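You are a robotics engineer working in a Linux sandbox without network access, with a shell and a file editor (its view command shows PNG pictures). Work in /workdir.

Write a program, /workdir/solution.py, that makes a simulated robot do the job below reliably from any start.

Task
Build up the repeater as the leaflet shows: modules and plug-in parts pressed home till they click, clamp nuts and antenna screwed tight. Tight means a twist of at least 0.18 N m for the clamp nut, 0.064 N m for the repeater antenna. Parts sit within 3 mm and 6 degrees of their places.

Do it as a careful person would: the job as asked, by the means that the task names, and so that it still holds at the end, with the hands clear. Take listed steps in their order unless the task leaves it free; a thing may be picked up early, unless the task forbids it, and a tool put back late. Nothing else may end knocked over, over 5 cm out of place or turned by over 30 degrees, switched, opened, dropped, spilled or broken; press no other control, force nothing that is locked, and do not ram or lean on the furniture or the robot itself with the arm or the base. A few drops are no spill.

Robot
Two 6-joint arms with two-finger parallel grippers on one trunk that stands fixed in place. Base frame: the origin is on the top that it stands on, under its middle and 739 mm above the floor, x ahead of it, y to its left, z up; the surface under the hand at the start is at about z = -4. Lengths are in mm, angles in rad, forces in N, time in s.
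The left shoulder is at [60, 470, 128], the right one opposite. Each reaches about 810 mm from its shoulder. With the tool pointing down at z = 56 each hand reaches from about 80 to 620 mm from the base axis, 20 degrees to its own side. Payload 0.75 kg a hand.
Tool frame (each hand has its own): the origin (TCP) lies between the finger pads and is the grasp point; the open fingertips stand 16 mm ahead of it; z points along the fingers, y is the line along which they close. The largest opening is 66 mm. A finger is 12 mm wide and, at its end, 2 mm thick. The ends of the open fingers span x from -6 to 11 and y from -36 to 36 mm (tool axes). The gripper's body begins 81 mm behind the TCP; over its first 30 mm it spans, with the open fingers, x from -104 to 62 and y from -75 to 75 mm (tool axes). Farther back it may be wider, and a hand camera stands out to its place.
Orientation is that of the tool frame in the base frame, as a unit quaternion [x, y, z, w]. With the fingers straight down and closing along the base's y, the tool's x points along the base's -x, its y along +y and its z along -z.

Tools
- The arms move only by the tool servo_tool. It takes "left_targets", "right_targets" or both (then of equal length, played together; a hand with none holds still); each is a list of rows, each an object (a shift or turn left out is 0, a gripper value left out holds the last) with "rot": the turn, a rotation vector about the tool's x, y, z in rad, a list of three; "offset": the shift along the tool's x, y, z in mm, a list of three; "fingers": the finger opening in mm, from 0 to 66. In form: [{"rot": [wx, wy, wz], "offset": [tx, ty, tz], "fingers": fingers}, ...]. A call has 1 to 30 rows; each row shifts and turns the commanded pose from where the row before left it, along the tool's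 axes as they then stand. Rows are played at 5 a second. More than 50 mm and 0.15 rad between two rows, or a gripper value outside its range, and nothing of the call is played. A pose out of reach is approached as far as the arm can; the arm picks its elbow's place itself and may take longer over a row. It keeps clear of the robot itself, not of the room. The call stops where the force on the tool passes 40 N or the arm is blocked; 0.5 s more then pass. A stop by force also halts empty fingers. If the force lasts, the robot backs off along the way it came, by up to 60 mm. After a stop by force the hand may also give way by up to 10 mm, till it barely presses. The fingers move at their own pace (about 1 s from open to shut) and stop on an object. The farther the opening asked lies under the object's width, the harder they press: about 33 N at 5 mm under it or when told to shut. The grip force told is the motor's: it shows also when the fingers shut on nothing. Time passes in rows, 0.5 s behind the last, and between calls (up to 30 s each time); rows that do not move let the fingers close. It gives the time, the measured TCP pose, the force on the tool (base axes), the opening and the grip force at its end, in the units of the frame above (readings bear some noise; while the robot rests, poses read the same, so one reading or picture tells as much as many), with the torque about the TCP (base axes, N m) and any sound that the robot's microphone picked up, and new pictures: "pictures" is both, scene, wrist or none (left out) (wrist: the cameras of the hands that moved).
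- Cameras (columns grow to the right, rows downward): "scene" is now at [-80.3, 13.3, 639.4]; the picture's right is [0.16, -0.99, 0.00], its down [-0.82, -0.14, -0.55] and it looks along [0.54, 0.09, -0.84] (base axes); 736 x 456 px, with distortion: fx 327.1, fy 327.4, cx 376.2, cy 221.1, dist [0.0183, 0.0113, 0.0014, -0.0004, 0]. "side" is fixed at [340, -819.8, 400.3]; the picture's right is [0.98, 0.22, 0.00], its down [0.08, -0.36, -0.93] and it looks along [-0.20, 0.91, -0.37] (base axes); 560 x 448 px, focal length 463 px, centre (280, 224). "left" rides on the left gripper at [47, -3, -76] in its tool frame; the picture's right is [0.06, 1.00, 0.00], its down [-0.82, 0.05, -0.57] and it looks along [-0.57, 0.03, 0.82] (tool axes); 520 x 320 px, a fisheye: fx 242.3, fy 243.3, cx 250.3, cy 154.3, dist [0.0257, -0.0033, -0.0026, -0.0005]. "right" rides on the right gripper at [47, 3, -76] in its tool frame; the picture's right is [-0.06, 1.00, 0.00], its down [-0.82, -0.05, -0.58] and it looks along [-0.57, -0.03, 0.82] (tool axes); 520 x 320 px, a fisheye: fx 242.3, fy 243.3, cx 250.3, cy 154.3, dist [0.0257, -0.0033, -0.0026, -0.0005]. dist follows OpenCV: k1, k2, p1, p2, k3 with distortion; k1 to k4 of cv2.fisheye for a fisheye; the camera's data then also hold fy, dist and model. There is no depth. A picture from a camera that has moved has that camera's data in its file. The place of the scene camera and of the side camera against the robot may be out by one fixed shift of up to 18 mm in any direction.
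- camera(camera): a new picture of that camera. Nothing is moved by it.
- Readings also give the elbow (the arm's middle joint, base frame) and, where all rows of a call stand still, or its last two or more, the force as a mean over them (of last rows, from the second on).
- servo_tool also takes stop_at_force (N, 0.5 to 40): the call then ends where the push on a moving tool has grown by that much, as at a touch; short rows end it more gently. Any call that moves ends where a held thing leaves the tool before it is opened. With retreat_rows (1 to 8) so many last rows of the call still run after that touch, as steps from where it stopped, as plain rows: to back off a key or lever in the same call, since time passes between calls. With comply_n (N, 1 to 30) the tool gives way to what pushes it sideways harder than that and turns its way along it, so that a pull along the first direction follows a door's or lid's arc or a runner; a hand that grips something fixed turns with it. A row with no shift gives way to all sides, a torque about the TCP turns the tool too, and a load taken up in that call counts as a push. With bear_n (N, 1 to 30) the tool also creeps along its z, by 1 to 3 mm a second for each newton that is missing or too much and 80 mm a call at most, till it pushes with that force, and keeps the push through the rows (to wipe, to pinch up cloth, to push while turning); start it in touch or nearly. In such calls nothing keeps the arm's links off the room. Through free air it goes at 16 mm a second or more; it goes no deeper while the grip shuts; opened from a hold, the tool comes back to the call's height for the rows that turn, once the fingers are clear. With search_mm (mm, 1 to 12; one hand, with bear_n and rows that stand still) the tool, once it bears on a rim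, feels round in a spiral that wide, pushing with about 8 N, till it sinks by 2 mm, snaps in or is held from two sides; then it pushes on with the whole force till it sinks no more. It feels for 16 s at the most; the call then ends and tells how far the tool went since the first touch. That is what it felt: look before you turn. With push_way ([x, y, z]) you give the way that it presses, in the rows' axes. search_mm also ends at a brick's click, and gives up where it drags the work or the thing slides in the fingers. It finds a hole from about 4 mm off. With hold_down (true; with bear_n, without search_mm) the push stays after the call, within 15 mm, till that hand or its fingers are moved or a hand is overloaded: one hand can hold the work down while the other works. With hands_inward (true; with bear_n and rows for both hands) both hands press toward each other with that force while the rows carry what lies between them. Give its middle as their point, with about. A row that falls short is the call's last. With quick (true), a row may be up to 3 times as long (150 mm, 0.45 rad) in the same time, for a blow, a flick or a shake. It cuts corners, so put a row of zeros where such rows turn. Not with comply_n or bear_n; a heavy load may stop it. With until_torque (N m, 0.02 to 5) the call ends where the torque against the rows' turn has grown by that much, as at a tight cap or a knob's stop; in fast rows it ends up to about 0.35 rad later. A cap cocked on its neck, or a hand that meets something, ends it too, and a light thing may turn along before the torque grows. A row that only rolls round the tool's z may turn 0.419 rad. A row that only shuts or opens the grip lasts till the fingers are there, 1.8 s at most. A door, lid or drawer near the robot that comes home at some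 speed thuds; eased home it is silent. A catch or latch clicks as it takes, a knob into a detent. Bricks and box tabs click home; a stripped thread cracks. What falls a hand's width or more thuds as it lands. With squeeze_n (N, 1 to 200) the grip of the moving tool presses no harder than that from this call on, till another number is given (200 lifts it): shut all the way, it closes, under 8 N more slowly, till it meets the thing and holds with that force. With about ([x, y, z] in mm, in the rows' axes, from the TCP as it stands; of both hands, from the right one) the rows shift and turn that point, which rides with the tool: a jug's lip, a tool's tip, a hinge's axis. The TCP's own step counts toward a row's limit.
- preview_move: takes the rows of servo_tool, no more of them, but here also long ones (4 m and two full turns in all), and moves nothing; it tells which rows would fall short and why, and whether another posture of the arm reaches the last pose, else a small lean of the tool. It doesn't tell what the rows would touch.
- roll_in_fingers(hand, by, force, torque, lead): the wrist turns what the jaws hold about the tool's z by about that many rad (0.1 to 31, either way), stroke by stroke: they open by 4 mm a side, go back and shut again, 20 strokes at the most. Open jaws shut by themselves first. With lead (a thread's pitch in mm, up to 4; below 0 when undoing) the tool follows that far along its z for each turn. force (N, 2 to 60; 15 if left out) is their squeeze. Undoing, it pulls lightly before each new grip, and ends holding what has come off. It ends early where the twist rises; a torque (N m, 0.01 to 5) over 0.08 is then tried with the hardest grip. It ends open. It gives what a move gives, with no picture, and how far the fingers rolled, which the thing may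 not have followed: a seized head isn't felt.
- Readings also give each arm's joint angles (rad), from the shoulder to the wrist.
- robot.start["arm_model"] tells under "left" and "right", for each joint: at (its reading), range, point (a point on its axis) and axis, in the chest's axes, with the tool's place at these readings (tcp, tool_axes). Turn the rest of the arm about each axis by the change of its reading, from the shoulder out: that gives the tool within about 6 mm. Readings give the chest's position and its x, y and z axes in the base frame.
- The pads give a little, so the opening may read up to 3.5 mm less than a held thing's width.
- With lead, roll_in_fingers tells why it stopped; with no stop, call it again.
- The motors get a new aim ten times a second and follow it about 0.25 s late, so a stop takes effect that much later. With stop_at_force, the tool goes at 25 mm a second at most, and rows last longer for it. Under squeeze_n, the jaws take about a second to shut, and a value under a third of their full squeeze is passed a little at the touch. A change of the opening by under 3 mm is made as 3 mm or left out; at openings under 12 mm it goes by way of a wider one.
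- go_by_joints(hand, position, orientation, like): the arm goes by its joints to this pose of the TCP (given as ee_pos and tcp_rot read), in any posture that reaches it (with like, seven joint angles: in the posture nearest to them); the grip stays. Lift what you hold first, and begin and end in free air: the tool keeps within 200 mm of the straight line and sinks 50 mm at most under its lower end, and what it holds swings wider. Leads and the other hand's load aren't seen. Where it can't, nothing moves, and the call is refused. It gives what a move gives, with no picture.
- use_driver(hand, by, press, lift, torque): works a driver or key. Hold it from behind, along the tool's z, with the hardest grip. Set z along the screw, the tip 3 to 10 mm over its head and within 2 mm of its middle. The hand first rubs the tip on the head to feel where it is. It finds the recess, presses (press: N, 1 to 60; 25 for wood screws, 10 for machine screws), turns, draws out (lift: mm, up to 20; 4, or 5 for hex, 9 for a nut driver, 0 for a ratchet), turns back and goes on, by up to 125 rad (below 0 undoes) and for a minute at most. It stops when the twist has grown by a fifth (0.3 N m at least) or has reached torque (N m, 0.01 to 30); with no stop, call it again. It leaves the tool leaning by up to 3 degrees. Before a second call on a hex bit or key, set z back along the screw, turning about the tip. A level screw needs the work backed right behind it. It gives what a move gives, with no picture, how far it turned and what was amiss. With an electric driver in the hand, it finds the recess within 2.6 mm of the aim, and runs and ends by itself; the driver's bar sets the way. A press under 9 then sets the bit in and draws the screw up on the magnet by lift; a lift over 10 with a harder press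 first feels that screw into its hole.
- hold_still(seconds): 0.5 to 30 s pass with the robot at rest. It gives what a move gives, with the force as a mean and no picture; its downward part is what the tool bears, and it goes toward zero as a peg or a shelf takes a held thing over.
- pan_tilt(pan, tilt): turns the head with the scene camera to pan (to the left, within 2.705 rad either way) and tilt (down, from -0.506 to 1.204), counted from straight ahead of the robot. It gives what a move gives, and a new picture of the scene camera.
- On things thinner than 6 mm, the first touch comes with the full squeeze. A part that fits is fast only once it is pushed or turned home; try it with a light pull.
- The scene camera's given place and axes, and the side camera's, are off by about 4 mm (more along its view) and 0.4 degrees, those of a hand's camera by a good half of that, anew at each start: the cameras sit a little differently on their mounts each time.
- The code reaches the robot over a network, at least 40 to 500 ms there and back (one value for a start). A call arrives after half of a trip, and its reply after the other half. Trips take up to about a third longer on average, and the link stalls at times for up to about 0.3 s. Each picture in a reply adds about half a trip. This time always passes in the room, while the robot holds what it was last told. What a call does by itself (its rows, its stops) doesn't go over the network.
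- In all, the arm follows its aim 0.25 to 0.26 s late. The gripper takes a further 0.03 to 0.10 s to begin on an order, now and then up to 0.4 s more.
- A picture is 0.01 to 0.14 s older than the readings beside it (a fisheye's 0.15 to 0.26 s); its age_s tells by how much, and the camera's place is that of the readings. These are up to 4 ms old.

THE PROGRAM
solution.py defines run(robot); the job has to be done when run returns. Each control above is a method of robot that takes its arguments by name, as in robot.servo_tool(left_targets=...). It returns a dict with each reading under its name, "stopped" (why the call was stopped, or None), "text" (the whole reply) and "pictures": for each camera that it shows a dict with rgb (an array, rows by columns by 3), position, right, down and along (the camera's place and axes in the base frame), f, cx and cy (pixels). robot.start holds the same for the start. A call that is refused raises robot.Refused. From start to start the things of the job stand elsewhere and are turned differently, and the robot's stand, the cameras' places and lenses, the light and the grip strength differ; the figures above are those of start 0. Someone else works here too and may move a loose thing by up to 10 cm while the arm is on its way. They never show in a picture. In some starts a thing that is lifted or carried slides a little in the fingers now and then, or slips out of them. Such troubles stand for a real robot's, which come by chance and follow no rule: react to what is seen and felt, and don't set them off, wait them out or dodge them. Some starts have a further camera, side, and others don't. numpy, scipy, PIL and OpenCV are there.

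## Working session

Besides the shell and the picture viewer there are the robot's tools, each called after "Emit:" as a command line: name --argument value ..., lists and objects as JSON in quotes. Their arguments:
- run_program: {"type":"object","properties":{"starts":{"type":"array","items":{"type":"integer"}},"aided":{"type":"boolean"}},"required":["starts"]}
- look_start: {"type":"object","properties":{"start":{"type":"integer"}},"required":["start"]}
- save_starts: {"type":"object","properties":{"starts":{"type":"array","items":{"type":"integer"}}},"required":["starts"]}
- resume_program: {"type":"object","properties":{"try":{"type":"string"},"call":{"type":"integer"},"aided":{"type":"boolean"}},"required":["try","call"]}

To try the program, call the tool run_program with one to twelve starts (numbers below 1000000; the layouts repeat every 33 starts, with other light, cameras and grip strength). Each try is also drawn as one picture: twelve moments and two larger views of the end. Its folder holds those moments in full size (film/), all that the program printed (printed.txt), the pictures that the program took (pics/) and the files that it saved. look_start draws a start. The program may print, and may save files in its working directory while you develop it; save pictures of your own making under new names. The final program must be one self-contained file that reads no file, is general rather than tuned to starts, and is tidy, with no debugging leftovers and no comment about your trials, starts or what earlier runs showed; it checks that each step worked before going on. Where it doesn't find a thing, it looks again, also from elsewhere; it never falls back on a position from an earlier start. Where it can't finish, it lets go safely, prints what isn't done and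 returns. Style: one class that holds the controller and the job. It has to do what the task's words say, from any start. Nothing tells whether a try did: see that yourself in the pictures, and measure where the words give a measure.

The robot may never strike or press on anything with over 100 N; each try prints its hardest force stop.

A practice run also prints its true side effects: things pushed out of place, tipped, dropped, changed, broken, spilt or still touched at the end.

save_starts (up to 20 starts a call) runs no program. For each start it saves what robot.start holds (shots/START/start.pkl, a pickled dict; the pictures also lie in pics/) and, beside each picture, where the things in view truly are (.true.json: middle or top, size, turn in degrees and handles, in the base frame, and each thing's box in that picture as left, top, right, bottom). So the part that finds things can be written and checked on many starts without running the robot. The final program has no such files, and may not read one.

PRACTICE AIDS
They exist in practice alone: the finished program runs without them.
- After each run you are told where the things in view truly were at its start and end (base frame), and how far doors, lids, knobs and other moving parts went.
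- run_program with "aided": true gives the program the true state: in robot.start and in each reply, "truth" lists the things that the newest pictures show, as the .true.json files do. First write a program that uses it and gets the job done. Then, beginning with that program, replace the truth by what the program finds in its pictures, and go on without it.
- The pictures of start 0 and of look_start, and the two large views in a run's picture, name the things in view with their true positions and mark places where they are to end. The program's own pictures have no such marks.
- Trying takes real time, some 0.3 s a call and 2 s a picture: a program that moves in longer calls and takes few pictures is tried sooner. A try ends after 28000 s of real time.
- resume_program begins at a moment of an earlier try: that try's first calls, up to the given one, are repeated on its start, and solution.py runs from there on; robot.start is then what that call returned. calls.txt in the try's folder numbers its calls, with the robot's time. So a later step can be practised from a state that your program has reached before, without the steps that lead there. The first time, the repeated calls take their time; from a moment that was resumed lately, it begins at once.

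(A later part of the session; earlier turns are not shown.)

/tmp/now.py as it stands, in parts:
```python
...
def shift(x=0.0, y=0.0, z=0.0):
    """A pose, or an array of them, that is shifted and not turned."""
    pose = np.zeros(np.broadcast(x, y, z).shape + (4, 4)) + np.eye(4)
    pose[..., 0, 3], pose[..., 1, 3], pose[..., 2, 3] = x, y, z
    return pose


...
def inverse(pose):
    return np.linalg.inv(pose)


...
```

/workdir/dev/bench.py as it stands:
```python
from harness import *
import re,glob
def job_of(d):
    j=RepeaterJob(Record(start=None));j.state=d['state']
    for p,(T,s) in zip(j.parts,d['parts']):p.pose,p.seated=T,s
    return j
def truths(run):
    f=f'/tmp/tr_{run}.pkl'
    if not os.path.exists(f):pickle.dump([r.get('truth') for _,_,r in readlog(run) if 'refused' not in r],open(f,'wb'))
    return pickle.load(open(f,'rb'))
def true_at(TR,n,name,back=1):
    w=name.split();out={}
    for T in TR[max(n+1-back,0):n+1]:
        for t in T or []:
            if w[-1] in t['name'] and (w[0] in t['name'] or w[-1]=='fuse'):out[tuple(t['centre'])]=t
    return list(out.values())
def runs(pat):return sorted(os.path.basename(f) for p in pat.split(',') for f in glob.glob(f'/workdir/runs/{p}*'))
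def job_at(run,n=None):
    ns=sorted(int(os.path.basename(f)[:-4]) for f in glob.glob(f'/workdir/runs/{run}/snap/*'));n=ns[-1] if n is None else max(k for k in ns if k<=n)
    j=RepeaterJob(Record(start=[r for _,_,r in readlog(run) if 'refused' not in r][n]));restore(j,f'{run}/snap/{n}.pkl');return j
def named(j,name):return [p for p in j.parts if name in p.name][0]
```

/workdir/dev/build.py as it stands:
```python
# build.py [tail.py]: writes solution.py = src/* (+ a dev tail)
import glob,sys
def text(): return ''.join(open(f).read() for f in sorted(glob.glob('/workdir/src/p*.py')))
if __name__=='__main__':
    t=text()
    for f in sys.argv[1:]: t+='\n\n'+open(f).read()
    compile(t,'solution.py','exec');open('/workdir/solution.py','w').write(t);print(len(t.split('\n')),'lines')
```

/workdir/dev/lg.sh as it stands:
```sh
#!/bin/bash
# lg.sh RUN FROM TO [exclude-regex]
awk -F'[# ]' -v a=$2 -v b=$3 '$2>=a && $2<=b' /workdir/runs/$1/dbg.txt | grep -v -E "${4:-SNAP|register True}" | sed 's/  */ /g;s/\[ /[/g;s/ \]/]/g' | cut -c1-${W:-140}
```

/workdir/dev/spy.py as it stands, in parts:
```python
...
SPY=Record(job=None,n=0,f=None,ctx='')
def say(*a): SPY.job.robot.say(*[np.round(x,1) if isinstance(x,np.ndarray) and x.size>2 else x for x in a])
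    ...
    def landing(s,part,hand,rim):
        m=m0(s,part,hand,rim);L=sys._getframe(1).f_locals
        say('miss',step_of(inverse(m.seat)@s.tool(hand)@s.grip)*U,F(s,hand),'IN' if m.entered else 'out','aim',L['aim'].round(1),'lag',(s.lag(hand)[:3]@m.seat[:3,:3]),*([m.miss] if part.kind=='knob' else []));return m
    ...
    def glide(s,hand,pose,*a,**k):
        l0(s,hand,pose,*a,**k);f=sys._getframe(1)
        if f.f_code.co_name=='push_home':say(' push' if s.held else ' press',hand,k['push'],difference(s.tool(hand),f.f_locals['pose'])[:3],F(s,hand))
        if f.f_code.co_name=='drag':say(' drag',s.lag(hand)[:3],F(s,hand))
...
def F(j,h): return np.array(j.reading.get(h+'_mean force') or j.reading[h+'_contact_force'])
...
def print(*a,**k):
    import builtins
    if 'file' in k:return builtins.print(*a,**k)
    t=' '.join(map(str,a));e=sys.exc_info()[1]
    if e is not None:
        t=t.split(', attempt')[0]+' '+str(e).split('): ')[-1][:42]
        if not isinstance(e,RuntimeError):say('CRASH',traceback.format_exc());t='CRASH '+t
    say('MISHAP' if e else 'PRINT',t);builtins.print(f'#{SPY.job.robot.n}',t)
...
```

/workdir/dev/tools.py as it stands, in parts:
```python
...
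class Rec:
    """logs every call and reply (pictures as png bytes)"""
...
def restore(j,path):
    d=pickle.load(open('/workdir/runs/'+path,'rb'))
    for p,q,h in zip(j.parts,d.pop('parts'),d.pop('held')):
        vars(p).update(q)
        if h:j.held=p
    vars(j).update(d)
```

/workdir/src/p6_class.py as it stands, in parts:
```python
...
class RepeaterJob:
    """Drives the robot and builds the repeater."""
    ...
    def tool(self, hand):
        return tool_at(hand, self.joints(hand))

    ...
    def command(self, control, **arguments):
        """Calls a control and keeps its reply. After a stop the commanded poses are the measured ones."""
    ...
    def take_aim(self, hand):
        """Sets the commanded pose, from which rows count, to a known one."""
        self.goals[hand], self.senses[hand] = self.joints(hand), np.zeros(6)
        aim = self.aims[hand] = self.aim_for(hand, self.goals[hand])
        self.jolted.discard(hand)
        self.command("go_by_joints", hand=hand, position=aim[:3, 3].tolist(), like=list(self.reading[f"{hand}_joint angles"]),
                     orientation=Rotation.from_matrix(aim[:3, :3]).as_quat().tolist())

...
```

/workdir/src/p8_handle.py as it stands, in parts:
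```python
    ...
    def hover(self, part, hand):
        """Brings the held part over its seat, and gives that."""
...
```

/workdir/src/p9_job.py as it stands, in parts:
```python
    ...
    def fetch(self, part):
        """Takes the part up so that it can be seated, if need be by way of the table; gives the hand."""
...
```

```bash
cd /workdir && cat dev/harness.py dev/tools.py dev/cr.py dev/bA.py dev/touch.py; ls runs | tail -30; df -h . | tail -1
```

```text
import os,sys
os.environ.setdefault('OPENBLAS_NUM_THREADS','1');sys.path.insert(0,'/workdir/dev')
import build
_f=f'/tmp/built_{os.getpid()%7}.py';open(_f,'w').write(build.text())
exec(compile(build.text(),_f,'exec'))
exec(compile(open('/workdir/dev/tools.py').read(),'/workdir/dev/tools.py','exec'))
# dev helpers; needs the names of the solution in the same namespace
import pickle,json,time,sys,os,traceback
sys.path.insert(0,'/workdir/dev')
from mont import mont
np.set_printoptions(precision=2,suppress=True,linewidth=200)
U=np.array([1,1,1,57.3,57.3,57.3])
def loadpic(path):
    d=json.load(open(path.replace('.png','.json'))); d['rgb']=cv2.imread(path)[...,::-1].copy(); return d
def draw(sights,sc=2,crop=None,gamma=.75,text=None):
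    v=sights[0].view;im=(255*(np.clip(v.rgb[...,::-1],0,255)/255)**gamma).astype(np.uint8)
    im=cv2.resize(im,None,fx=sc,fy=sc,interpolation=cv2.INTER_CUBIC);allp=[]
    for s in sights:
        l=outline(s)
        if not len(l.pixels):continue
        g,c=find_edges(v,l,np.full(len(l.pixels),2.5));allp.append(l.pixels)
        for p,gg,cc in zip(l.pixels,g,c):
            q=((p+.5)*sc-.5)*4
            cv2.circle(im,(int(q[0]),int(q[1])),4,(0,255,0) if cc>.5 and abs(gg)<1.2 else (0,255,255) if cc>.5 else (0,0,255),-1,cv2.LINE_AA,2)
    if crop:
        c=(allp[0].mean(0)*sc).astype(int) if allp else np.array(im.shape[1::-1])//2
        w,h=(crop,crop) if np.isscalar(crop) else crop
        x=int(np.clip(c[0]-w//2,0,max(im.shape[1]-w,0)));y=int(np.clip(c[1]-h//2,0,max(im.shape[0]-h,0)));im=im[y:y+h,x:x+w].copy()
    if text: cv2.putText(im,text,(4,14),0,.45,(0,0,0),3);cv2.putText(im,text,(4,14),0,.45,(255,255,255),1)
    return im
def truth(s):
    return json.load(open(f'/workdir/shots/{s}/pics/000_scene.true.json'))['things']
class Rec:
    """logs every call and reply (pictures as png bytes)"""
    def __init__(s,robot):
        s.r=robot;s.start=robot.start;s.Refused=robot.Refused;s.f=open('log.pkl','wb');s.n=0;s.last=robot.start;s.put('start',{},robot.start)
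        s.out=open('dbg.txt','w');s.truth=robot.start.get('truth')
    def say(s,*a):
        print(f"#{s.n} {s.last['time_s']:.0f}",*a,file=s.out,flush=True)
    def put(s,name,kw,r):
        r=dict(r);r['pictures']={c:dict(p,rgb=cv2.imencode('.png',np.asarray(p['rgb'],np.uint8))[1]) for c,p in (r.get('pictures') or {}).items()}
        pickle.dump((name,kw,r),s.f);s.f.flush()
    def __getattr__(s,name):
        def f(**kw):
            try:r=getattr(s.r,name)(**kw)
            except s.r.Refused as e:
                s.say('REFUSED',name,e);s.put(name,kw,{'refused':str(e)});raise
            s.n+=1;s.last=r if 'time_s' in r else s.last;s.put(name,kw,r)
            if r.get('pictures'):s.truth=r.get('truth')
            ex=[l for l in r['text'].split('\n') if l.strip() and not l.startswith(('time_s','left_','right_','chest','head pan','left joints allow','right joints allow','stops so far'))]
            if ex or r['stopped']:s.say(f"   {name}:",str(r['stopped'])[:60],'|',' / '.join(ex)[:500])
            return r
        return f
def readlog(run):
    f=open(f'/workdir/runs/{run}/log.pkl','rb');L=[]
    while True:
        try:n,kw,r=pickle.load(f)
        except EOFError:return L
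        L.append((n,kw,r))
def pic(r,c):
    return dict(r['pictures'][c],rgb=cv2.imdecode(r['pictures'][c]['rgb'],1))
def slim(v):
    return dict(vars(v),rgb=cv2.imencode('.png',np.clip(v.rgb+.5,0,255).astype(np.uint8))[1],clear=cv2.imencode('.png',v.clear.astype(np.uint8))[1],slopes={})
def fat(d):
    v=Record(**{'leniency':.5 if d.get('lenient') else .3,**d})
    if v.rgb.ndim<3:v.rgb=cv2.imdecode(v.rgb,1);v.clear=cv2.imdecode(v.clear,0)>0
    v.clear=v.clear.copy();v.rgb=v.rgb.astype(np.float32);v.slopes={};return balanced(v) if vars(v).pop('soft',1) is None else v
def readspy(run):
    f=open(f'/workdir/runs/{run}/spy.pkl','rb');L=[]
    while True:
        try:L.append(pickle.load(f))
        except EOFError:return L
def restore(j,path):
    d=pickle.load(open('/workdir/runs/'+path,'rb'))
    for p,q,h in zip(j.parts,d.pop('parts'),d.pop('held')):
        vars(p).update(q)
        if h:j.held=p
    vars(j).update(d)
# cr.py cols size mm RUN:regex:from:to[:tags] : crops round the fitted part in logged views ("+" after mm draws the fit)
from bench import *
ims=[];size=int(sys.argv[2]);dr=sys.argv[3].endswith('+');mm=float(sys.argv[3].rstrip('+'))
for a in sys.argv[4:]:
    run,pat,lo,hi,*tags=a.split(':');run=runs('*'+run)[-1] if '_' not in run else run
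    for tag,n,d in readspy(run):
        if tag!='search' and int(lo)<=n<=int(hi) and re.search(pat,d['name']) and (not tags or tag in tags[0]):
            j=job_of(d);p=named(j,d['name']);v=fat(d['view']);c=place(d['out'],p.middle);h=mm/2*242/norm(v.pose[:3,3]-c);sc=size/2/h
            px=pixels_of(v,c[None])[0];M=np.array([[sc,0,size/2-sc*px[0]],[0,sc,size/2-sc*px[1]]])
            im=cv2.warpAffine(v.rgb,M,(size,size),flags=cv2.INTER_CUBIC);im=(255*(np.clip(im[...,::-1],0,255)/255)**.65).astype(np.uint8).copy()
            if dr:
                l=outline(sight_of(v,p.model,d['out'],hiders=() if tag=='grip' else j.hiders(p)))
                if len(l.pixels):
                    g,cl=find_edges(v,l,np.full(len(l.pixels),2.5))
                    for q,gg,cc in zip(l.pixels@M[:,:2].T+M[:,2],g,cl):cv2.circle(im,(int(q[0]*4),int(q[1]*4)),4,(0,255,0) if cc>.5 and abs(gg)<1.2 else (0,255,255) if cc>.5 else (0,0,255),-1,cv2.LINE_AA,2)
            t=f'{run[9:]}#{n} {tag}';cv2.putText(im,t,(2,10),0,.38,(0,0,0),2);cv2.putText(im,t,(2,10),0,.38,(0,255,255),1);ims.append(im)
mont(ims,int(sys.argv[1]),1,'/workdir/v/a.png');print(len(ims))
# bA.py RUNPAT [regex]: re-run inspect's recognise
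from bench import *
S={};t0=time.time()
for run in runs(sys.argv[1]):
    TR=truths(run)
    for tag,n,d in readspy(run):
        if tag=='rec' and re.search((sys.argv+[''])[2],d['name']):
            j=job_of(d);p=[p for p in j.parts if p.name==d['name']][0];v=fat(d['view'])
            r=recognise([v],p,d['feet'],d['reach'],j.hiders(p),d['guesses']);c=place(r.pose,p.middle)
            e=min([norm(c-t['centre']) for t in true_at(TR,n,p.name)]+[99 if p.kind not in('nut','antenna') else 0])
            col=credit(v,p,r.pose,j.hiders(p))
            if e>25 or r.belief<.7:print(f'{run[9:]}#{n} {p.name} {r.belief:.2f} err {e:.0f} col {col:.2f}',r.pose[2,:3].round(1))
            if e<=25:S.setdefault(p.kind+p.paint*(p.kind=='link'),[]).append(r.belief)
for k,s in S.items():print(k,len(s),np.percentile(s,[0,10,50]),end='; ')
print(time.time()-t0)
# touch.py RUN n.. : what is near the hand, and the force's line
from bench import *
run=sys.argv[1];L=[x for x in readlog(run) if 'refused' not in x[2]]
for n in map(int,sys.argv[2:]):
    j=job_at(run,n);j.reading=r=L[n][2];h='left' if 'left_targets' in L[n][1] else 'right';q=j.joints(h);up,fo,T=arm_frames(h,q)
    names=['table','tray','room','kit','chassis','leaflet','stand']+['base']*4+['pad']*len(j.pads)+[o.name for o in j.parts if o.pose is not None and o is not j.held];bodies=j.bodies()
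    F=np.array(r[h+'_contact_force']);M=np.array(r[h+'_wrist_torque'])*1e3
    print(n,h,q,'at',place(inverse(j.bench()),T[:3,3]).round(),'F',F,'tool F',(F@T[:3,:3]).round(),'line',(np.cross(F,M)/(F@F)@T[:3,:3]).round(),end=' ')
    for tag,b in(('fing',balls_at(T,finger_balls(j.opening(h)))),('hand',balls_at(T,HAND_BALLS)),('fore',balls_at(fo,FOREARM_BALLS))):
        c=[clearance(b,[x]) for x in bodies];print(tag,[(names[k],round(float(c[k]),1)) for k in np.argsort(c)[:3] if c[k]<20],end=' ')
    print()
018_start143
018_start157
018_start160
019_start165
019_start167
019_start177
020_start100
020_start136
020_start137
020_start139
020_start140
020_start142
020_start157
020_start160
021_start1
021_start2
021_start3
022_start199
022_start201
022_start202
022_start204
022_start207
022_start208
022_start209
022_start210
022_start223
023_start202
024_start202
025_start202
026_start202
/dev/vda        252G  7.9G   74G  10% /
```

```bash
cd /workdir && cat dev/bench.py dev/bB.py dev/t39.py; cp -r src src_bak_ctx8; cat runs/022_start199/calls.txt | head -5; python dev/sum.py 'knob' 022_start199 022_start201 022_start202 022_start204 022_start207 022_start208 022_start209 022_start210 022_start223 020_start137 020_start139 020_start157 020_start160 | cut -c1-900
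```

```text
from harness import *
import re,glob
def job_of(d):
    j=RepeaterJob(Record(start=None));j.state=d['state']
    for p,(T,s) in zip(j.parts,d['parts']):p.pose,p.seated=T,s
    return j
def truths(run):
    f=f'/tmp/tr_{run}.pkl'
    if not os.path.exists(f):pickle.dump([r.get('truth') for _,_,r in readlog(run) if 'refused' not in r],open(f,'wb'))
    return pickle.load(open(f,'rb'))
def true_at(TR,n,name,back=1):
    w=name.split();out={}
    for T in TR[max(n+1-back,0):n+1]:
        for t in T or []:
            if w[-1] in t['name'] and (w[0] in t['name'] or w[-1]=='fuse'):out[tuple(t['centre'])]=t
    return list(out.values())
def runs(pat):return sorted(os.path.basename(f) for p in pat.split(',') for f in glob.glob(f'/workdir/runs/{p}*'))
def job_at(run,n=None):
    ns=sorted(int(os.path.basename(f)[:-4]) for f in glob.glob(f'/workdir/runs/{run}/snap/*'));n=ns[-1] if n is None else max(k for k in ns if k<=n)
    j=RepeaterJob(Record(start=[r for _,_,r in readlog(run) if 'refused' not in r][n]));restore(j,f'{run}/snap/{n}.pkl');return j
def named(j,name):return [p for p in j.parts if name in p.name][0]
# bB.py RUNPAT : re-run the first search
from bench import *
import harness
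c0=recognise;tried={}
def rec(views,part,*a):
    r=c0(views,part,*a);tried.setdefault(part.name,[]).append(r);return r
harness.recognise=rec
for run in runs(sys.argv[1]):
    TR=truths(run);tag,n,d=[e for e in readspy(run) if e[0]=='search'][0];j=job_of(d);tried.clear();t0=time.process_time()
    j.search(j.parts,[fat(v) for v in d['views']]);out=[]
    for p in j.parts:
        T=true_at(TR,n,p.name,99);R=tried.get(p.name,[]);err=lambda P:min([norm(place(P,p.middle)-t['centre']) for t in T] or [0])
        k=[i for i,r in enumerate(R) if r.pose is p.pose]
        if p.pose is None or err(p.pose)>25:out.append(f'MISS {p.name} '+' '.join(f'{r.belief:.2f}'[1:]+'*'*(r.pose is p.pose)+'T'*int(err(r.pose)<25) for r in R))
        elif k[0]>5 or R[k[0]].belief<.72:out.append(f'{p.name} #{k[0]} {R[k[0]].belief:.2f}')
    print(run,f'{time.process_time()-t0:.0f}s',' | '.join(out),flush=True)
from bench import *
S={}
for run in runs(sys.argv[1]):
    cur=None
    for l in open(f'/workdir/runs/{run}/dbg.txt'):
        m=re.match(r'#(\d+) \d+ BEGIN (.*)',l)
        if m:cur=m[2];cur=cur if 'link' in cur else cur.split()[-1]
        m=re.match(r'#(\d+) \d+ +(pick|grip|SLID|check_seat) (\S+)/(\d+)',l)
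        if m and not('223' in run and int(m[1])>580):S.setdefault(cur,{}).setdefault(m[2].replace('SLID','grip'),[]).append(float(m[3]))
for k,d in S.items():print(f'{k:12}',*[f'{t} {len(v)} {np.percentile(v,[0,5,20,50])}' for t,v in d.items()])
1 1.8 s go_by_joints
2 6.5 s servo_tool
3 7.5 s go_by_joints
4 10.8 s servo_tool
5 12.1 s pan_tilt
199#790 squelch knob: i86 Prw20 37>38 SLID2/0 SLID2/1 (-2.3,4.3 h5.5 f8) (0.4,2.2 h7.1 f7) (0.3,1.6 h9.2 f6) (-1.9,0.4 h4.3 f5) (4.1,-0.8 h5.4 f3) (0.2,1.6 h6.5 f10) (3.1,-0.8 h9.5 f12) (-5.6,2.5 h8.9 f14) (2.1,1.8 h9.0 f13) SLID0/1 (-2.7,2.4 h8.5 f14) (-1.6,1.4 h4.9 f10) (3.8,1.2 h8.7 f10) SLID3/1 (-1.2,0.2 h6.0 f12) SLID1/0 (0.3,1.5 h11.9 f8) !squelch knob it does not go in lay_down i87 Plw20 -0>0 SLID2/1 (0.2,-0.4 h7.6 f18) SLID0/0 (-1.0,0.3 h7.3 f17) (-0.5,1.4 h3.2 f4) (-0.8,-0.2 h8.2 f20) SLID1/1 (0.6,2.4 h6.2 f16) (-0.1,0.5 h6.7 f14) (-0.6,2.0 h2.2 f4) SLID0/1 (-0.7,1.8 h1.3 f6) H13:-2 H15:-1 <snap> H20:-2 285s 
201#676 squelch knob: i0 SEARCH i33 SEARCH i12 survey SEARCH i89 Prw20 -15>-15 SLID0/0 (-0.5,1.0 h-0.2 f6) H13:2 H18:-0 H20:-1 SLID3/0 (-1.1,1.5 h-0.0 f10) p6:2 p11:2 p16:2 <snap> p21:1 175s 
202#632 squelch knob: i92 Prw20 -22>-22 set-2 (-0.6,1.3 h-0.5 f11) <snap> H13:1 45s 
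204#674 squelch knob: i86 Prw20 -7>-7 SLID1/0 SLID0/0 (1.1,-0.9 h10.3 f11) SLID2/1 (0.4,-0.0 h1.5 f3) H13:2 <snap> H18:1 48s 
207#668 squelch knob: i92 Prw20 -7>-7 SLID0/0 (-0.0,-0.0 h1.2 f2) <snap> H13:1 41s 
208#706 squelch knob: i85 Prw20 -15>-15 SLID1/0 SLID0/0 (0.2,-0.3 h1.8 f6) H13:2 H18:2 H23:2 SLID1/0 (-0.0,0.6 h0.6 f10) p6:2 p11:2 p16:2 <snap> p21:1 56s 
209#619 squelch knob: i93 Prw20 -8>-7 SLID0/0 SLID1/1 (-0.3,0.1 h0.3 f6) <snap> H13:1 58s 
210#640 squelch knob: i77 i81 Prw20 0>0 SLID1/0 SLID1/0 (0.0,0.3 h5.8 f16) (0.8,0.2 h5.5 f10) (0.1,0.8 h6.4 f11) (0.6,0.1 h5.6 f10) (1.4,-0.7 h5.2 f12) (-0.5,-1.5 h5.8 f7) (0.6,-1.2 h5.6 f16) (-0.1,-1.3 h5.0 f12) (0.9,-3.3 h-1.2 f4) (-0.1,-3.2 h4.3 f6) (1.4,0.1 h4.9 f14) (0.8,-4.0 h-4.5 f6) H13:0 H15:0 H20:0 H25:0 (0.2,-2.9 h-2.8 f12) p6:3 p11:2 p16:2 p21:2 <snap> p26:2 187s 
223#2374 squelch knob: i34 SEARCH i63 i48 i35 SEARCH i25 survey SEARCH i36 SEARCH i45 i34 SEARCH i32 SEARCH i65 i40 !squelch knob it is not seen survey SEARCH i32 SEARCH i0 SEARCH i66 i51 i42 SEARCH i47 i43 !squelch knob it is not seen survey SEARCH i32 SEARCH i57 i44 SEARCH i0 SEARCH i54 i39 !squelch knob it is not seen survey SEARCH i38 i30 SEARCH !squelch knob it is not seen survey SEARCH i64 i45 SEARCH i53 i55 i53 SEARCH i62 i44 SEARCH i27 !squelch knob it is not seen survey SEARCH i19 SEARCH i46 i48 i47 SEARCH i52 i32 SEARCH i39 i32 !squelch knob it is not seen survey SEARCH i0 SEARCH i30 SEARCH i30 SEARCH i0 !squelch knob it is not seen survey SEARCH i60 i32 SEARCH i34 SEARCH i65 i52 i39 SEARCH i54 i61 Prw20 -15>-15 set15 !squelch knob the fingers are blocked 1160s GAVE
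137#630 squelch knob: i80 Prw20 8>7 SLID2/1 (1.8,0.7 h5.0 f11) H13:5 H18:5 H23:5 H28:2 ! force on the tool passed its limit at lay_down SLID13/1 i88 Plw20 -30>-30 SLID1/0 (-0.1,1.2 h9.0 f11) (1.3,-0.1 h8.9 f14) (0.7,-0.2 h8.8 f11) (-0.5,0.8 h8.9 f12) (1.8,-1.6 h8.2 f10) (-1.3,2.2 h8.8 f13) (0.9,-2.0 h0.5 f2) H13:0 <snap> H18:-1 178s 
139#752 squelch knob: i90 Prw20 -15>-15 (-0.3,0.5 h7.3 f11) SLID1/0 (0.4,-1.5 h8.3 f10) (-2.6,4.7 h6.6 f12) (-0.9,0.0 h9.1 f14) (-0.9,1.4 h8.6 f7) (-0.4,0.3 h8.8 f15) (0.2,-2.6 h10.2 f10) (-0.4,1.5 h8.6 f15) (-0.6,-2.9 h10.3 f15) (-1.9,2.8 h4.5 f2) H13:4 H18:4 H23:1 ! force on the tool passed its limit at lay_down SLID11/8 i84 Plw20 -0>0 SLID0/3 (-0.5,0.1 h9.2 f12) SLID2/7 (0.6,-2.4 h10.6 f17) SLID0/1 (-0.2,1.3 h1.6 f4) <snap> H13:-1 196s 
157#770 squelch knob: i86 Prw20 -15>-15 (0.2,0.0 h7.8 f14) (-1.2,0.7 h1.4 f4) H13:-0 H15:-0 <snap> H20:-1 58s 
160#686 squelch knob: i0 SEARCH i22 SEARCH i33 survey SEARCH i20 SEARCH i34 SEARCH !it is not seen survey SEARCH i48 i35 SEARCH i32 SEARCH !it is not seen survey SEARCH i30 SEARCH i34 SEARCH i35 SEARCH i32 !it is not seen survey SEARCH i82 i80 i76 Prw20 -46>45 (-0.1,1.3 h1.7 f4) H13:-2 H15:-2 H20:-2 <snap> H25:-3 477s 
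```

```bash
cd /workdir && grep -l "search_mm" -r dev src_bak* 2>/dev/null | head; for f in runs/*/log.pkl; do if grep -q -a "search_mm" $f; then echo $f; fi; done; ls; ls dev
```

```text
dev
pics
runs
shots
solution.py
src
src_bak_ctx7
src_bak_ctx8
start0
v
__pycache__
bA.py
bB.py
bP.py
bV.py
ba.pkl
ba.py
bench.py
build.py
col.py
core.py
cr.py
crop.py
dims.py
dims2.py
dims3.py
dims4.py
dyn.py
dyn2.py
dyn3.py
dyn4.py
e1.py
e2.py
ed.py
fake.py
fing.py
fing2.py
fing3.py
geo.py
geo1.py
geo2.py
geo3.py
geo4.py
harness.py
held.pkl
kin.py
kin1.py
kin2.py
kin3.py
lag.py
lg.sh
mont.py
ortho.py
ov.py
pics.py
plot.py
poses.pkl
recs.py
scenecams.pkl
spy.py
states.pkl
sum.py
t1.py
t10.py
t11.py
t12.py
t13.py
t14.py
t15.py
t16.py
t17.py
t18.py
t19.py
t2.py
t20.py
t21.py
t22.py
t23.py
t24.py
t25.py
t26.py
t27.py
t28.py
t29.py
t3.py
t30.py
t31.py
t32.py
t33.py
t34.py
t35.py
t36.py
t37.py
t38.py
t39.py
t4.py
t5.py
t6.py
t7.py
t8.py
t9.py
tools.py
touch.py
turns.py
why.py
x1.py
x2.py
x3.py
x4.py
x5.py
x6.py
zoom.py
```

```bash
cd /workdir && W=170 dev/lg.sh 022_start210 640 720 'register True'
```

```text
#640 1906 check_seat 0.89/18 [0.6 3.3 -2.1 1.2 -0.1 1.]
#640 1906 DONE pink crystal
#640 1906 BEGIN squelch knob
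#641 1912 inspect squelch knob right 0.77 True [438. -84. 8.] [-0. -0. 1.] [0.77]
#642 1918 inspect squelch knob right 0.81 True [437. -83. 7.] [0. 0. 1.] [0.78, 0.8]
#642 1918 PLAN squelch knob right w20 c0.0 g0.0 0>0 seat
#643 1924 pick 0.84/28 [-1.1 -2. -0.4 -0.3 0. -0.3]
#646 1931 fingers 0 -> 18.8 off [0.3 0.1 -0.8] moved [-0.5 -0.1 -1.2] 26.0
#647 1933 grip 0.84/33 [-0. 0.2 0.2 -0.1 -0. -0.]
#649 1945 SLID 0.65/33 [0.1 -0.9 -0.8 -0.2 0.2 -0.]
#649 1945 host 0.58/42 [-0.3 0.1 0.1 0. -0. -0.]
#650 1948 SLID 0.74/33 [-0. -0.5 -0.9 -0.1 -0. -0.]
#653 1954 grip 0.68/33 [0. -0.3 -0.3 -0.3 -0.3 -0.1]
#653 1954 miss [0. 0.3 5.8 -0.3 -0.2 -0.5] [2.9 5.9 15.7] out aim [0. 0.] lag [-0. 0.7 2.2] [-0.5 2.1 10.]
#658 1964 grip 0.66/33 [0.1 -0.4 -0.5 -0.3 -0.3 -0.]
#658 1964 miss [0.8 0.2 5.5 0.2 0.1 0.1] [-1.2 -2.4 10.3] out aim [0. -0.2] lag [0.8 0.9 1.9] [0.3 2.1 10.]
#663 1973 grip 0.64/33 [0. 0. 0.3 -0.3 -0.4 -0.]
#663 1973 miss [0.1 0.8 6.4 -0. -0. -0.1] [1.9 1.5 11.2] out aim [0. -0.2] lag [0.7 1.3 1.6] [-0.3 2.4 10.]
#668 1982 grip 0.63/33 [0.1 -0.2 -0.3 -0.5 -0.4 -0.]
#668 1982 miss [0.6 0.1 5.6 -0.2 -0.1 -0.2] [-3.5 -6.7 10.3] out aim [0.2 -0.5] lag [0.9 1.9 2.4] [0.2 2. 10.]
#673 1991 grip 0.63/33 [0.2 -0.5 -0.8 -0.1 -0.4 -0.]
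#673 1991 miss [1.4 -0.7 5.2 0.5 -0. -0.3] [0.1 -0.8 12.] out aim [0.2 -0.8] lag [1.7 1.7 1.6] [0.8 1.4 10.]
#678 2001 grip 0.61/33 [-0. -0.2 -0.5 -0.3 -0.4 -0.]
#678 2001 host 0.67/51 [0.3 0.1 -0.1 0. 0. 0.1]
#678 2001 miss [-0.5 -1.5 5.8 -0.1 -0. -0.1] [-5.3 -8.4 6.9] out aim [0.2 -1.2] lag [1.2 1.1 1.4] [-1. 0.3 10.]
#683 2010 grip 0.62/33 [0.1 -0.3 -0.4 -0.5 -0.2 -0.]
#683 2010 host 0.68/48 [-0.1 -0. -0. 0. 0. 0.1]
#683 2010 miss [0.6 -1.2 5.6 -0. 0.2 -0.] [4.3 5.6 15.6] out aim [0.5 -1.5] lag [0.8 1.7 1.5] [0.1 0.7 10.]
#688 2020 grip 0.61/33 [0.2 -0.5 -0.7 -0.3 -0.1 0.]
#688 2020 miss [-0.1 -1.3 5. 0.3 -0. -0.2] [1.3 2. 11.8] out aim [0.5 -1.8] lag [0.3 2.1 1.7] [-0.7 0.9 10.]
#693 2030 grip 0.58/33 [0.3 -0.7 -0.9 -0.3 -0.2 -0.]
#693 2030 host 0.70/51 [-0.2 -0.2 0.3 0. -0. 0.1]
#693 2030 miss [0.9 -3.3 -1.2 -0.6 -0.7 0.3] [2.4 2.1 3.8] out aim [0.5 -1.8] lag [0.5 0.6 -5.7] [-0.6 1.7 10.]
#698 2039 grip 0.61/33 [0.2 -0.7 -1.2 -0.4 -0.2 -0.]
#698 2039 host 0.69/46 [-0. 0.1 -0.2 0. 0. 0.2]
#698 2039 miss [-0.1 -3.2 4.3 -0.3 -0.1 0.1] [-7.4 -12.8 6.4] out aim [0.2 -1.8] lag [0.4 -0.1 1.1] [-0.8 -0.7 10.]
#703 2048 grip 0.62/33 [0.2 -0.7 -0.9 -0.4 -0.2 -0.]
#703 2048 miss [1.4 0.1 4.9 0.2 -0.2 0.5] [3.1 7.3 14.] out aim [1.2 -1.] lag [0.3 1.4 0.9] [0.8 2.3 10.]
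#708 2058 grip 0.63/33 [0.3 -1.1 -1.7 -0.5 -0.1 -0.]
#708 2058 host 0.67/51 [-0.3 0. 0.3 -0.1 -0. 0.1]
#708 2058 miss [0.8 -4. -4.5 -0.6 -0.3 -0.2] [5.6 8.6 6.3] IN aim [0.8 -2.8] lag [0.2 0.5 -7.5] [0. -1.1 2.]
#709 2061 push right 13 [0.2 0.2 0.1] [-6. -8.8 13.7]
#710 2063 push right 15 [0.2 0.1 0.1] [-3. -4.2 19.2]
#711 2065 push right 20 [0.3 0.1 0.1] [-4. -9.4 23.7]
#712 2067 push right 25 [0.3 0.1 0.] [1.7 2.9 36.1]
#713 2068 grip 0.68/33 [0.3 -0.5 1.6 -0. 0.1 -0.]
#713 2068 host 0.66/52 [-0. 0. 0.2 -0. 0. 0.2]
#713 2068 miss [0.2 -2.9 -2.8 -0.2 0.1 -0.] [4.5 8.6 11.6] IN aim [0.8 -2.8] lag [-0.1 -0.1 0.1] [-0.4 -0.7 2.]
#715 2073 fingers 23 -> 23.2 off [-0. -0. 0.2] moved [0.4 -0.4 0.] 0.1
#716 2076 check_seat 0.84/17 [-0.7 -2.9 -4.1 -2.2 2.1 0.]
#719 2083 press right 6 [-0.1 -1. 2.7] [-2.6 -4.3 1.3]
#720 2085 press right 11 [-0. -0.9 2.5] [4. 8.9 14.6]
```

```bash
cd /workdir && ls runs/022_start210/snap | sort -n | tr '\n' ' '; ls runs/022_start199/snap | sort -n | tr '\n' ' '; cat > dev/x7.py <<'EOF'
RESUME='022_start210/snap/642.pkl'
def run(robot):
    robot=Rec(robot);j=SPY.job=RepeaterJob(robot);restore(j,RESUME)
    part=[p for p in j.parts if not p.seated][0];hand=j.fetch(part)
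    for off in [(0,0),(2,0),(-2,1.5),(0,-3),(3,3)]:
        seat=j.hover(part,hand)
        above,near=seat@shift(*off,part.depth+np.array([4,1]))@inverse(j.grips[0])
        j.glide(hand,above,2);j.glide(hand,near,1.2,1);T0=j.tool(hand);t0=j.reading['time_s']
        j.command('servo_tool',**{hand+'_targets':[{}]*3},bear_n=4,search_mm=5,push_way=(-T0[2,:3]).tolist(),pictures='wrist')
        say('SEARCHED',off,(j.tool(hand)-T0)[:3,3]@seat[:3,:3],F(j,hand),j.reading['time_s']-t0)
        aim=np.array(off,float);j.landing(part,hand,part.depth)
        T1=j.tool(hand);j.command('servo_tool',**{hand+'_targets':[{}]*3});say('still',(j.tool(hand)-T1)[:3,3],F(j,hand))
        if j.clicked:break
        j.take_aim(hand);say('aimed',(j.tool(hand)-T1)[:3,3],F(j,hand))
        j.glide(hand,shift(z=25)@j.tool(hand),3)
EOF
python dev/build.py dev/spy.py dev/x7.py
```

```text
0.pkl 19.pkl 21.pkl 33.pkl 62.pkl 65.pkl 77.pkl 99.pkl 103.pkl 114.pkl 137.pkl 140.pkl 152.pkl 175.pkl 176.pkl 190.pkl 195.pkl 281.pkl 286.pkl 373.pkl 374.pkl 390.pkl 407.pkl 408.pkl 420.pkl 437.pkl 438.pkl 450.pkl 467.pkl 468.pkl 500.pkl 504.pkl 542.pkl 546.pkl 557.pkl 574.pkl 575.pkl 592.pkl 593.pkl 609.pkl 625.pkl 640.pkl 642.pkl 724.pkl 726.pkl 752.pkl 769.pkl 804.pkl 867.pkl 0.pkl 19.pkl 21.pkl 32.pkl 56.pkl 60.pkl 72.pkl 96.pkl 101.pkl 113.pkl 126.pkl 149.pkl 153.pkl 168.pkl 187.pkl 202.pkl 226.pkl 227.pkl 241.pkl 244.pkl 256.pkl 341.pkl 345.pkl 495.pkl 504.pkl 522.pkl 526.pkl 537.pkl 554.pkl 558.pkl 569.pkl 585.pkl 589.pkl 603.pkl 629.pkl 632.pkl 644.pkl 672.pkl 675.pkl 686.pkl 705.pkl 706.pkl 717.pkl 732.pkl 733.pkl 746.pkl 761.pkl 764.pkl 775.pkl 790.pkl 793.pkl 881.pkl 934.pkl 936.pkl 949.pkl 972.pkl 976.pkl 1048.pkl 1114.pkl 2124 lines
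```

Emit:
resume_program --try "022_start210" --call 642 --aided true

```text
start 210: the program ran to its end; ended at 2098 s after 46 calls; force stops 0; side effects: rep knob is still touched; picture: runs/027_start210/film.png
truly, at the start (base frame, mm): clamp bar middle [201.0, -26.0, 9.0], turned -87.0 degrees; power module middle [163.0, 266.0, 8.0], turned 26.0 degrees; receiver module middle [352.0, 234.0, 8.0], turned -80.0 degrees; control module middle [240.0, 422.0, 8.0], turned 7.0 degrees; transmitter module middle [407.0, 371.0, 8.0], turned -12.0 degrees; orange link plug middle [460.0, -72.0, -2.0], turned -129.0 degrees; white link plug middle [500.0, -185.0, -2.0], turned 132.0 degrees; black link plug middle [437.0, 2.0, -2.0], turned 107.0 degrees; purple channel crystal middle [566.0, -303.0, -2.0], turned -122.0 degrees; teal channel crystal middle [629.0, -211.0, -2.0], turned 133.0 degrees; pink channel crystal middle [655.0, -355.0, -2.0], turned -74.0 degrees; brown channel crystal middle [118.0, -14.0, -2.0], turned 57.0 degrees; blade fuse middle [217.0, -210.0, -3.0], turned -178.0 degrees; blade fuse middle [522.0, -397.0, -3.0], turned 174.0 degrees; plan key middle [307.0, -368.0, 23.0], turned -83.0 degrees; squelch knob middle [299.0, -417.0, 1.0], turned 37.0 degrees
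truly, at the end (base frame, mm): clamp bar middle [376.0, 34.0, 69.0], turned -83.0 degrees; power module middle [321.0, 105.0, 34.0], turned -83.0 degrees; receiver module middle [328.0, 54.0, 34.0], turned -83.0 degrees; control module middle [334.0, 2.0, 39.0], turned -83.0 degrees; transmitter module middle [340.0, -49.0, 34.0], turned -83.0 degrees; orange link plug middle [277.0, 74.0, 69.0], turned 97.0 degrees; white link plug middle [283.0, 22.0, 69.0], turned 98.0 degrees; black link plug middle [289.0, -29.0, 69.0], turned 97.0 degrees; purple channel crystal middle [312.0, 52.0, 72.0], turned 98.0 degrees; teal channel crystal middle [341.0, 55.0, 72.0], turned 97.0 degrees; pink channel crystal middle [324.0, -51.0, 72.0], turned 97.0 degrees; brown channel crystal middle [354.0, -48.0, 72.0], turned 97.0 degrees; blade fuse middle [335.0, 107.0, 70.0], turned 96.0 degrees; blade fuse middle [305.0, 104.0, 70.0], turned 97.0 degrees; plan key middle [307.0, -368.0, 23.0], turned -83.0 degrees; squelch knob middle [350.0, 5.0, 107.0], turned -46.0 degrees
```

```bash
cd /workdir; W=420 dev/lg.sh 027_start210 0 720 'register True|host'
```

```text
#0 1918 PLAN squelch knob right w20 c0.0 g0.0 0>0 seat
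#1 1925 pick 0.82/28 [-1.1 -2. -0.4 -0.3 0.1 -0.2]
#4 1931 fingers 0 -> 18.9 off [0.9 -0.5 -0.9] moved [0.4 -0.3 -0.3] 25.6
#5 1934 grip 0.84/33 [0.1 0. 0.3 -0.1 0.1 -0.]
#7 1946 SLID 0.69/33 [0.2 -0.9 -0.8 -0.3 0.1 -0.]
#8 1948 SLID 0.72/33 [0.1 -0.2 -0.1 -0.1 0.1 -0.]
#11 1967 servo_tool: stopped in row 3 (right hand): it sank and bears again, or i | the right tool went since the first touch: [-2.1, 0.8, -7.1] / stopped in row 3 (right hand): it sank and bears again, or is held from two sides; the commanded pose is now the measured one
#11 1967 SEARCHED (0, 0) [-1.3 -1.7 -8.2] [0.6 0. 6.9] 14.200000000000045
#11 1967 SLID 0.73/34 [-0.7 4.4 6.8 1.2 0.3 0.1]
#11 1967 miss [-0.9 2.9 6.9 2.1 1.3 -1.2] [0.6 0. 6.9] out aim [0. 0.] lag [-0. 0.1 0.] [-1.2 4.1 10.]
#12 1969 still [0. 0. 0.] [-2. -3.2 -0.8]
#13 1970 aimed [0. 0. 0.] [-1.4 -3.5 -1.5]
#15 1975 SLID 0.59/33 [0.7 -5.1 -6.8 -1.4 -0.7 -0.1]
#16 1977 SLID 0.57/33 [0.1 -1.1 -0.7 -0.6 -0.2 -0.]
#19 1996 servo_tool: stopped in row 3 (right hand): it sank and bears again, or i | the right tool went since the first touch: [0.1, 2.6, -4.9] / stopped in row 3 (right hand): it sank and bears again, or is held from two sides; the commanded pose is now the measured one
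#19 1996 SEARCHED (2, 0) [-2.8 0.6 -10.9] [0.8 1.9 6.8] 14.799999999999955
#19 1996 grip 0.51/33 [-0.5 3.2 2.9 1.4 0.8 0.1]
#19 1996 miss [-0.8 1. 2.7 0.8 1.3 -0.2] [0.8 1.9 6.8] IN aim [2. 0.] lag [0. 0. 0.1] [-0.7 0.7 2.]
#20 1999 still [0. 0. 0.] [7.1 12.1 6.5]
#21 2000 aimed [0. 0. 0.] [-2.1 -3.3 -0.8]
#23 2005 grip 0.53/32 [0.1 -0.5 -1.6 -0.4 -0.3 -0.]
#24 2007 grip 0.47/33 [-0. 0.6 -0.5 -0.1 0. -0.]
#27 2028 servo_tool: stopped in row 3 (right hand): it sank and bears again, or i | the right tool went since the first touch: [-0.9, -1.4, -3.4] / stopped in row 3 (right hand): it sank and bears again, or is held from two sides; the commanded pose is now the measured one
#27 2028 SEARCHED (-2, 1.5) [1.1 -0.3 -8.9] [-0.3 0.2 7.7] 17.09999999999991
#27 2028 grip 0.61/33 [0. 0.3 -0.7 -0.5 -0.3 -0.]
#27 2028 miss [-0.3 -2.4 -0.9 -1.9 -0.7 -0.1] [-0.3 0.2 7.7] IN aim [-2. 1.5] lag [0.1 0. 0.] [-0.6 -1.1 2.]
#28 2030 still [0. -0.1 0.] [7.7 12.6 6.4]
#29 2031 aimed [0. 0. 0.] [-3.6 -5.1 -0.5]
#31 2036 grip 0.61/32 [0.2 -1.1 -2.3 -1. -0. -0.]
#32 2039 SLID 0.64/32 [0.2 -1.2 -2.9 -1.6 -0.4 -0.]
#35 2058 servo_tool: stopped in row 3 (right hand): it sank and bears again, or i | the right tool went since the first touch: [-7.4, -5.5, -9.6] / stopped in row 3 (right hand): it sank and bears again, or is held from two sides; the commanded pose is now the measured one
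#35 2058 SEARCHED (0, -3) [4.7 -8. -9.8] [0.6 1.1 7.7] 14.799999999999955
#35 2058 SLID 0.53/32 [-0.3 1. 1.7 0.3 -0.2 -0.1]
#35 2058 miss [5. -16.2 -5. -3.1 -1.4 0.2] [0.6 1.1 7.7] out aim [0. -3.] lag [-0.1 0. 0.1] [3.2 -9.3 10.]
#36 2060 still [0. 0. 0.] [0.1 0.2 1.7]
#37 2062 aimed [0. 0. 0.] [4.4 6.9 1.1]
#39 2066 grip 0.61/32 [0.4 -1.2 -1.5 -0.5 0.2 0.]
#40 2069 grip 0.57/32 [0.4 -0.8 0.1 -0.1 -0. -0.]
#43 2091 servo_tool: None | the right tool went since the first touch: [-4.1, 3.3, -4.4]
#43 2091 SEARCHED (3, 3) [-3.4 -3. -9.4] [2. 1. 7.4] 18.0
#43 2091 grip 0.60/32 [0.2 0.2 0.5 -0.2 -0.1 -0.]
#43 2091 miss [-0. -2.9 -1.8 -2. -1.1 -1.2] [2. 1. 7.4] IN aim [3. 3.] lag [-3.6 -3. -10.4] [-0.4 -1.2 2.]
#44 2093 still [-0. 0.1 -0.] [-8.1 -18.7 8.9]
#45 2095 aimed [-0. 0.1 -0.] [8.1 14. 4.1]
```

```bash
cd /workdir
cat > dev/land.py <<'EOF'
# land.py RUNPAT: landings per insert, by kind
from bench import *
S={}
for run in runs(sys.argv[1]):
    cur=None;n=0
    for l in open(f'/workdir/runs/{run}/dbg.txt'):
        m=re.match(r'#(\d+) \d+ +(\w+) *(.*)',l)
        if not m or ('022_start223' in run and int(m[1])>580):continue
        if m[2]=='BEGIN':cur=m[3].split()[-1]
        if m[2]=='miss':n+=1
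        if m[2] in('DONE','MISHAP') and n:S.setdefault(cur,[]).append(str(n)+'!'*(m[2]=='MISHAP'));n=0
import collections
for k,v in S.items():print(k,dict(sorted(collections.Counter(v).items(),key=lambda x:int(x[0].strip('!')))))
EOF
cd dev; python land.py 020,022; cd ..; W=150 dev/lg.sh 022_start202 672 760 'register True|host' | head -50
```

```text
module {'1': 66, '2': 1, '14!': 1}
bar {'1': 11, '2': 2, '3': 2, '7': 1}
nut {'1': 28, '1!': 4, '3!': 1}
link {'1': 44, '2': 2, '3': 2}
fuse {'1': 19, '2': 10, '2!': 1, '3': 1, '4!': 1}
crystal {'1': 47, '2': 9, '3': 1, '4': 3, '14!': 1}
knob {'1!': 1, '1': 4, '2': 4, '3': 2, '4!': 1, '7': 1, '8': 1, '10!': 1, '13': 1, '14!': 3}
key {'1': 11, '2': 4, '2!': 1}
antenna {'1': 13, '2': 1, '3': 1, '11!': 1, '12!': 1, '14!': 1}
#673 1929 fingers 0 -> 12.5 off [0.3 0.5 -0.9] moved [0.3 -1.3 0.2] 29.1
#674 1932 grip 0.68/53 [-1.4 -1. 1.1 -1.7 1.3 0.]
#675 1936 SLID 0.77/51 [3. 1.7 1. 2.5 -5.6 -0.]
#676 1938 grip 0.72/51 [0.1 -0.1 -0.2 -0.4 0. 0.]
#679 1944 grip 0.71/52 [-2. -0.9 -1.1 -2. 4.4 -0.]
#679 1944 miss [-6.4 -2.4 3.1 -1.6 4.4 0.1] [0.9 2.6 11.] out aim [0. 0.] lag [-1. -0.3 3.]
#684 1952 grip 0.75/51 [0.6 0.2 -0.5 0.1 -0.8 -0.]
#684 1952 miss [6.7 4.4 8.2 2.6 -4.9 0.1] [-1.8 -3.5 8.2] out aim [0. 0.] lag [0.2 1.3 5.3]
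#689 1960 grip 0.69/51 [-0.5 -0.1 -0.4 0.2 -0.1 -0.]
#689 1960 miss [-2.5 -0.5 3.9 0.1 0.8 -0.2] [1. 2.4 3.8] out aim [0. 0.] lag [-0.8 0. -1.]
#694 1968 grip 0.75/53 [-3.7 -2. -0.5 -3. 5.8 0.]
#694 1968 miss [-6.3 -3.5 8.1 -3.1 5.8 0.] [2.4 4.6 11.9] out aim [0.5 0.2] lag [0.1 0.8 3.4]
#699 1976 grip 0.73/53 [-5.1 -2.6 -0.1 -3.7 7.3 0.1]
#699 1976 miss [-3.3 -0.9 4.4 -0.7 1.4 0.1] [0.8 1.5 3.5] out aim [-0.5 -0.2] lag [-0.7 1. -0.4]
#704 1984 grip 0.72/51 [0.6 0.2 -0.9 0.3 -0.9 -0.]
#704 1984 miss [12.3 5.8 3.7 4. -7.9 -0.1] [4.8 8.4 2.3] out aim [1. 0.5] lag [-0.6 0.6 -1.5]
#709 1992 grip 0.70/51 [1. 0.4 -0.9 0.4 -1.5 -0.]
#709 1992 miss [1.2 1.2 7.2 0.3 -0.6 -0.] [-4.2 -6. 6.9] out aim [-0.5 -0.5] lag [0.3 1.7 2.8]
#714 2001 grip 0.67/52 [-2.4 -1. -1.3 -2.3 4.9 0.]
#714 2001 miss [-10.6 -4. 7.2 -2.5 6.6 0.1] [3.8 6.7 12.6] out aim [-0.8 -0.8] lag [-1.3 1.2 2.7]
#719 2009 grip 0.70/53 [-4.8 -2.3 -0.3 -3.5 7.2 0.]
#719 2009 miss [-3.4 -2.9 7.8 -1.1 2.1 0.4] [4.1 8. 14.1] out aim [-0.5 -0.5] lag [-0. 1. 2.3]
#724 2017 grip 0.77/51 [0.9 0.3 -0.6 0.6 -1.6 -0.]
#724 2017 miss [12. 5.6 2.2 3.8 -9.1 0.] [2.1 3.5 3.1] out aim [-0.5 0.2] lag [-0.3 1.2 -3.4]
#729 2025 grip 0.69/53 [-3.3 -1.6 -0.9 -2.5 5.1 0.]
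#729 2025 miss [-8.7 -4.4 7.8 -3. 7. 0.] [-3.6 -5.4 7.2] out aim [1. -0.5] lag [-0.5 1.2 3.3]
#734 2033 grip 0.73/53 [-4.5 -2.2 -0.8 -3.4 6.9 0.1]
#734 2033 miss [-4.1 -2.4 7.3 -0.8 2.1 0.2] [1.4 3. 10.8] out aim [-1. -1.2] lag [-0.8 1.4 2.5]
#739 2041 grip 0.67/53 [-3. -1.4 -1.3 -2.5 5.4 0.]
#739 2041 miss [1.8 1.8 1.5 0.6 -1.7 0.2] [1.4 2. 3.7] out aim [-0.8 0.5] lag [-0.8 1.5 -3.2]
#744 2050 grip 0.65/53 [-4.2 -2.1 -1. -3.3 6.9 0.]
#744 2050 miss [-0.1 -1.6 1.1 -1.1 1.3 0.2] [4.3 8.3 2.] out aim [1.2 -0.5] lag [-0.1 2. -3.3]
#746 2053 MISHAP antenna it does not go in
#748 2056 CALL lay_down
#749 2062 SLID 0.73/50 [1.2 0.7 -0.5 1.8 -2.6 -0.]
#753 2068 fingers 25 -> 25.3 off [-0. 0.4 0.1] moved [-0. -0.1 0.] 0.0
#759 2092 inspect antenna left 0.88 True [-72. -245. 6.] [0. -1. -0.] [0.88]
#759 2092 PLAN antenna left w12 c1.3 g0.0 -30>60 seat
#760 2099 pick 0.78/51 [-0.6 0.3 0. -0.7 -0.5 -0.]
```

```bash
cd /workdir && python dev/sum.py 'antenna' 022_start199 022_start201 022_start202 022_start204 022_start207 022_start208 022_start209 022_start210 020_start137 020_start139 020_start157 020_start160 020_start100 020_start136 020_start140 020_start142| sed 's/ s\.0[0-9][TF]//g' | cut -c1-420; cd dev; python cr.py 4 300 130+ 022_start202:antenna:672:705
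```

```text
199#972 antenna: i80 Prw12 -15>-15 (3.2,-1.1 h3.4 f5) (-3.4,1.8 h9.5 f6) (-0.3,1.6 h8.6 f6) SLID3/3 (6.2,-3.4 h4.3 f3) SLID3/4 (3.8,-3.0 h7.3 f8) SLID1/0 (-1.3,1.3 h2.4 f4) (-7.5,5.4 h9.3 f6) (6.8,-4.7 h6.6 f10) SLID1/0 (-1.4,0.4 h6.4 f9) SLID5/3 (8.4,-5.3 h7.9 f6) SLID1/1 (3.7,-1.0 h5.0 f4) !nna it has slid too far in the fingers lay_down SLID8/9 i84 Plw12 -30>60 set2 (-0.6,-0.1 h2.9 f6) 279s 
201#746 antenna: i81 Prw12 -15>-15 (0.2,0.6 h4.5 f11) 135s 
202#667 antenna: i84 Prw12 -10>-15 SLID4/6 (-6.4,-2.4 h3.1 f11) (6.7,4.4 h8.2 f8) (-2.5,-0.5 h3.9 f4) (-6.3,-3.5 h8.1 f12) (-3.3,-0.9 h4.4 f4) (12.3,5.8 h3.7 f2) (1.2,1.2 h7.2 f7) (-10.6,-4.0 h7.2 f13) (-3.4,-2.9 h7.8 f14) (12.0,5.6 h2.2 f3) (-8.7,-4.4 h7.8 f7) (-4.1,-2.4 h7.3 f11) (1.8,1.8 h1.5 f4) (-0.1,-1.6 h1.1 f2) !antenna it does not go in lay_down SLID1/3 i88 Plw12 -30>60 (0.1,0.6 h2.1 f4) 329s 
204#713 antenna: i78 Prw12 -14>-15 SLID1/1 (0.3,-0.1 h4.0 f12) 123s 
207#704 antenna: i76 i78 Prw12 -15>-15 (0.3,0.6 h4.1 f13) 116s 
208#749 antenna: i81 Prw12 -15>-15 SLID1/2 (0.1,0.0 h3.8 f15) 116s 
209#654 antenna: i85 Prw12 -15>-15 (0.2,0.5 h4.0 f14) 136s 
210#769 antenna: i39 i40 SEARCH i39 i32 SEARCH i41 i38 survey SEARCH SEARCH i24 SEARCH i72 i72 Prw12 -8>-15 SLID2/3 (0.5,-0.6 h3.0 f10) 354s 
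137#728 antenna: i82 Prw12 -15>-15 (0.0,0.8 h4.3 f14) 129s 
139#874 antenna: i79 Prw12 -15>-15 SLID2/2 (0.0,0.9 h5.0 f12) 113s 
157#815 antenna: i80 Prw12 -14>-15 (0.3,0.5 h4.4 f12) 128s 
160#811 antenna: i78 i70 Prw12 -15>-15 (0.6,7.7 h5.4 f7) SLID3/3 (-0.7,-6.7 h8.7 f15) (0.3,0.6 h4.7 f2) 145s 
136#908 antenna: i78 Prw12 -15>-15 SLID4/8 (4.2,2.6 h-0.1 f2) (-2.0,-0.1 h0.9 f-1) SLID0/1 (3.5,2.4 h-0.2 f3) (4.4,2.3 h-0.2 f0) (-1.8,-1.1 h0.7 f1) SLID0/1 (4.7,1.6 h0.1 f1) (3.7,2.3 h0.4 f1) (0.6,2.0 h6.7 f14) (-3.1,-2.5 h5.2 f13) (6.3,1.7 h5.5 f3) (2.8,1.0 h3.8 f1) (1.4,0.4 h6.9 f11) !it does not stand in its seat i44 i36 SEARCH i88 Prw12 -30>60 SLID13/1 !it is not seen in the fingers lay_down SLID3/25 i84 Prw12 -
140#879 antenna: i87 Prw12 -9>-15 SLID4/8 SLID0/0 (0.3,0.6 h3.1 f6) 134s 
142#913 antenna: i80 Prw12 -15>-15 (0.5,1.5 h6.7 f16) (0.4,-0.2 h3.1 f3) 134s 
9
```

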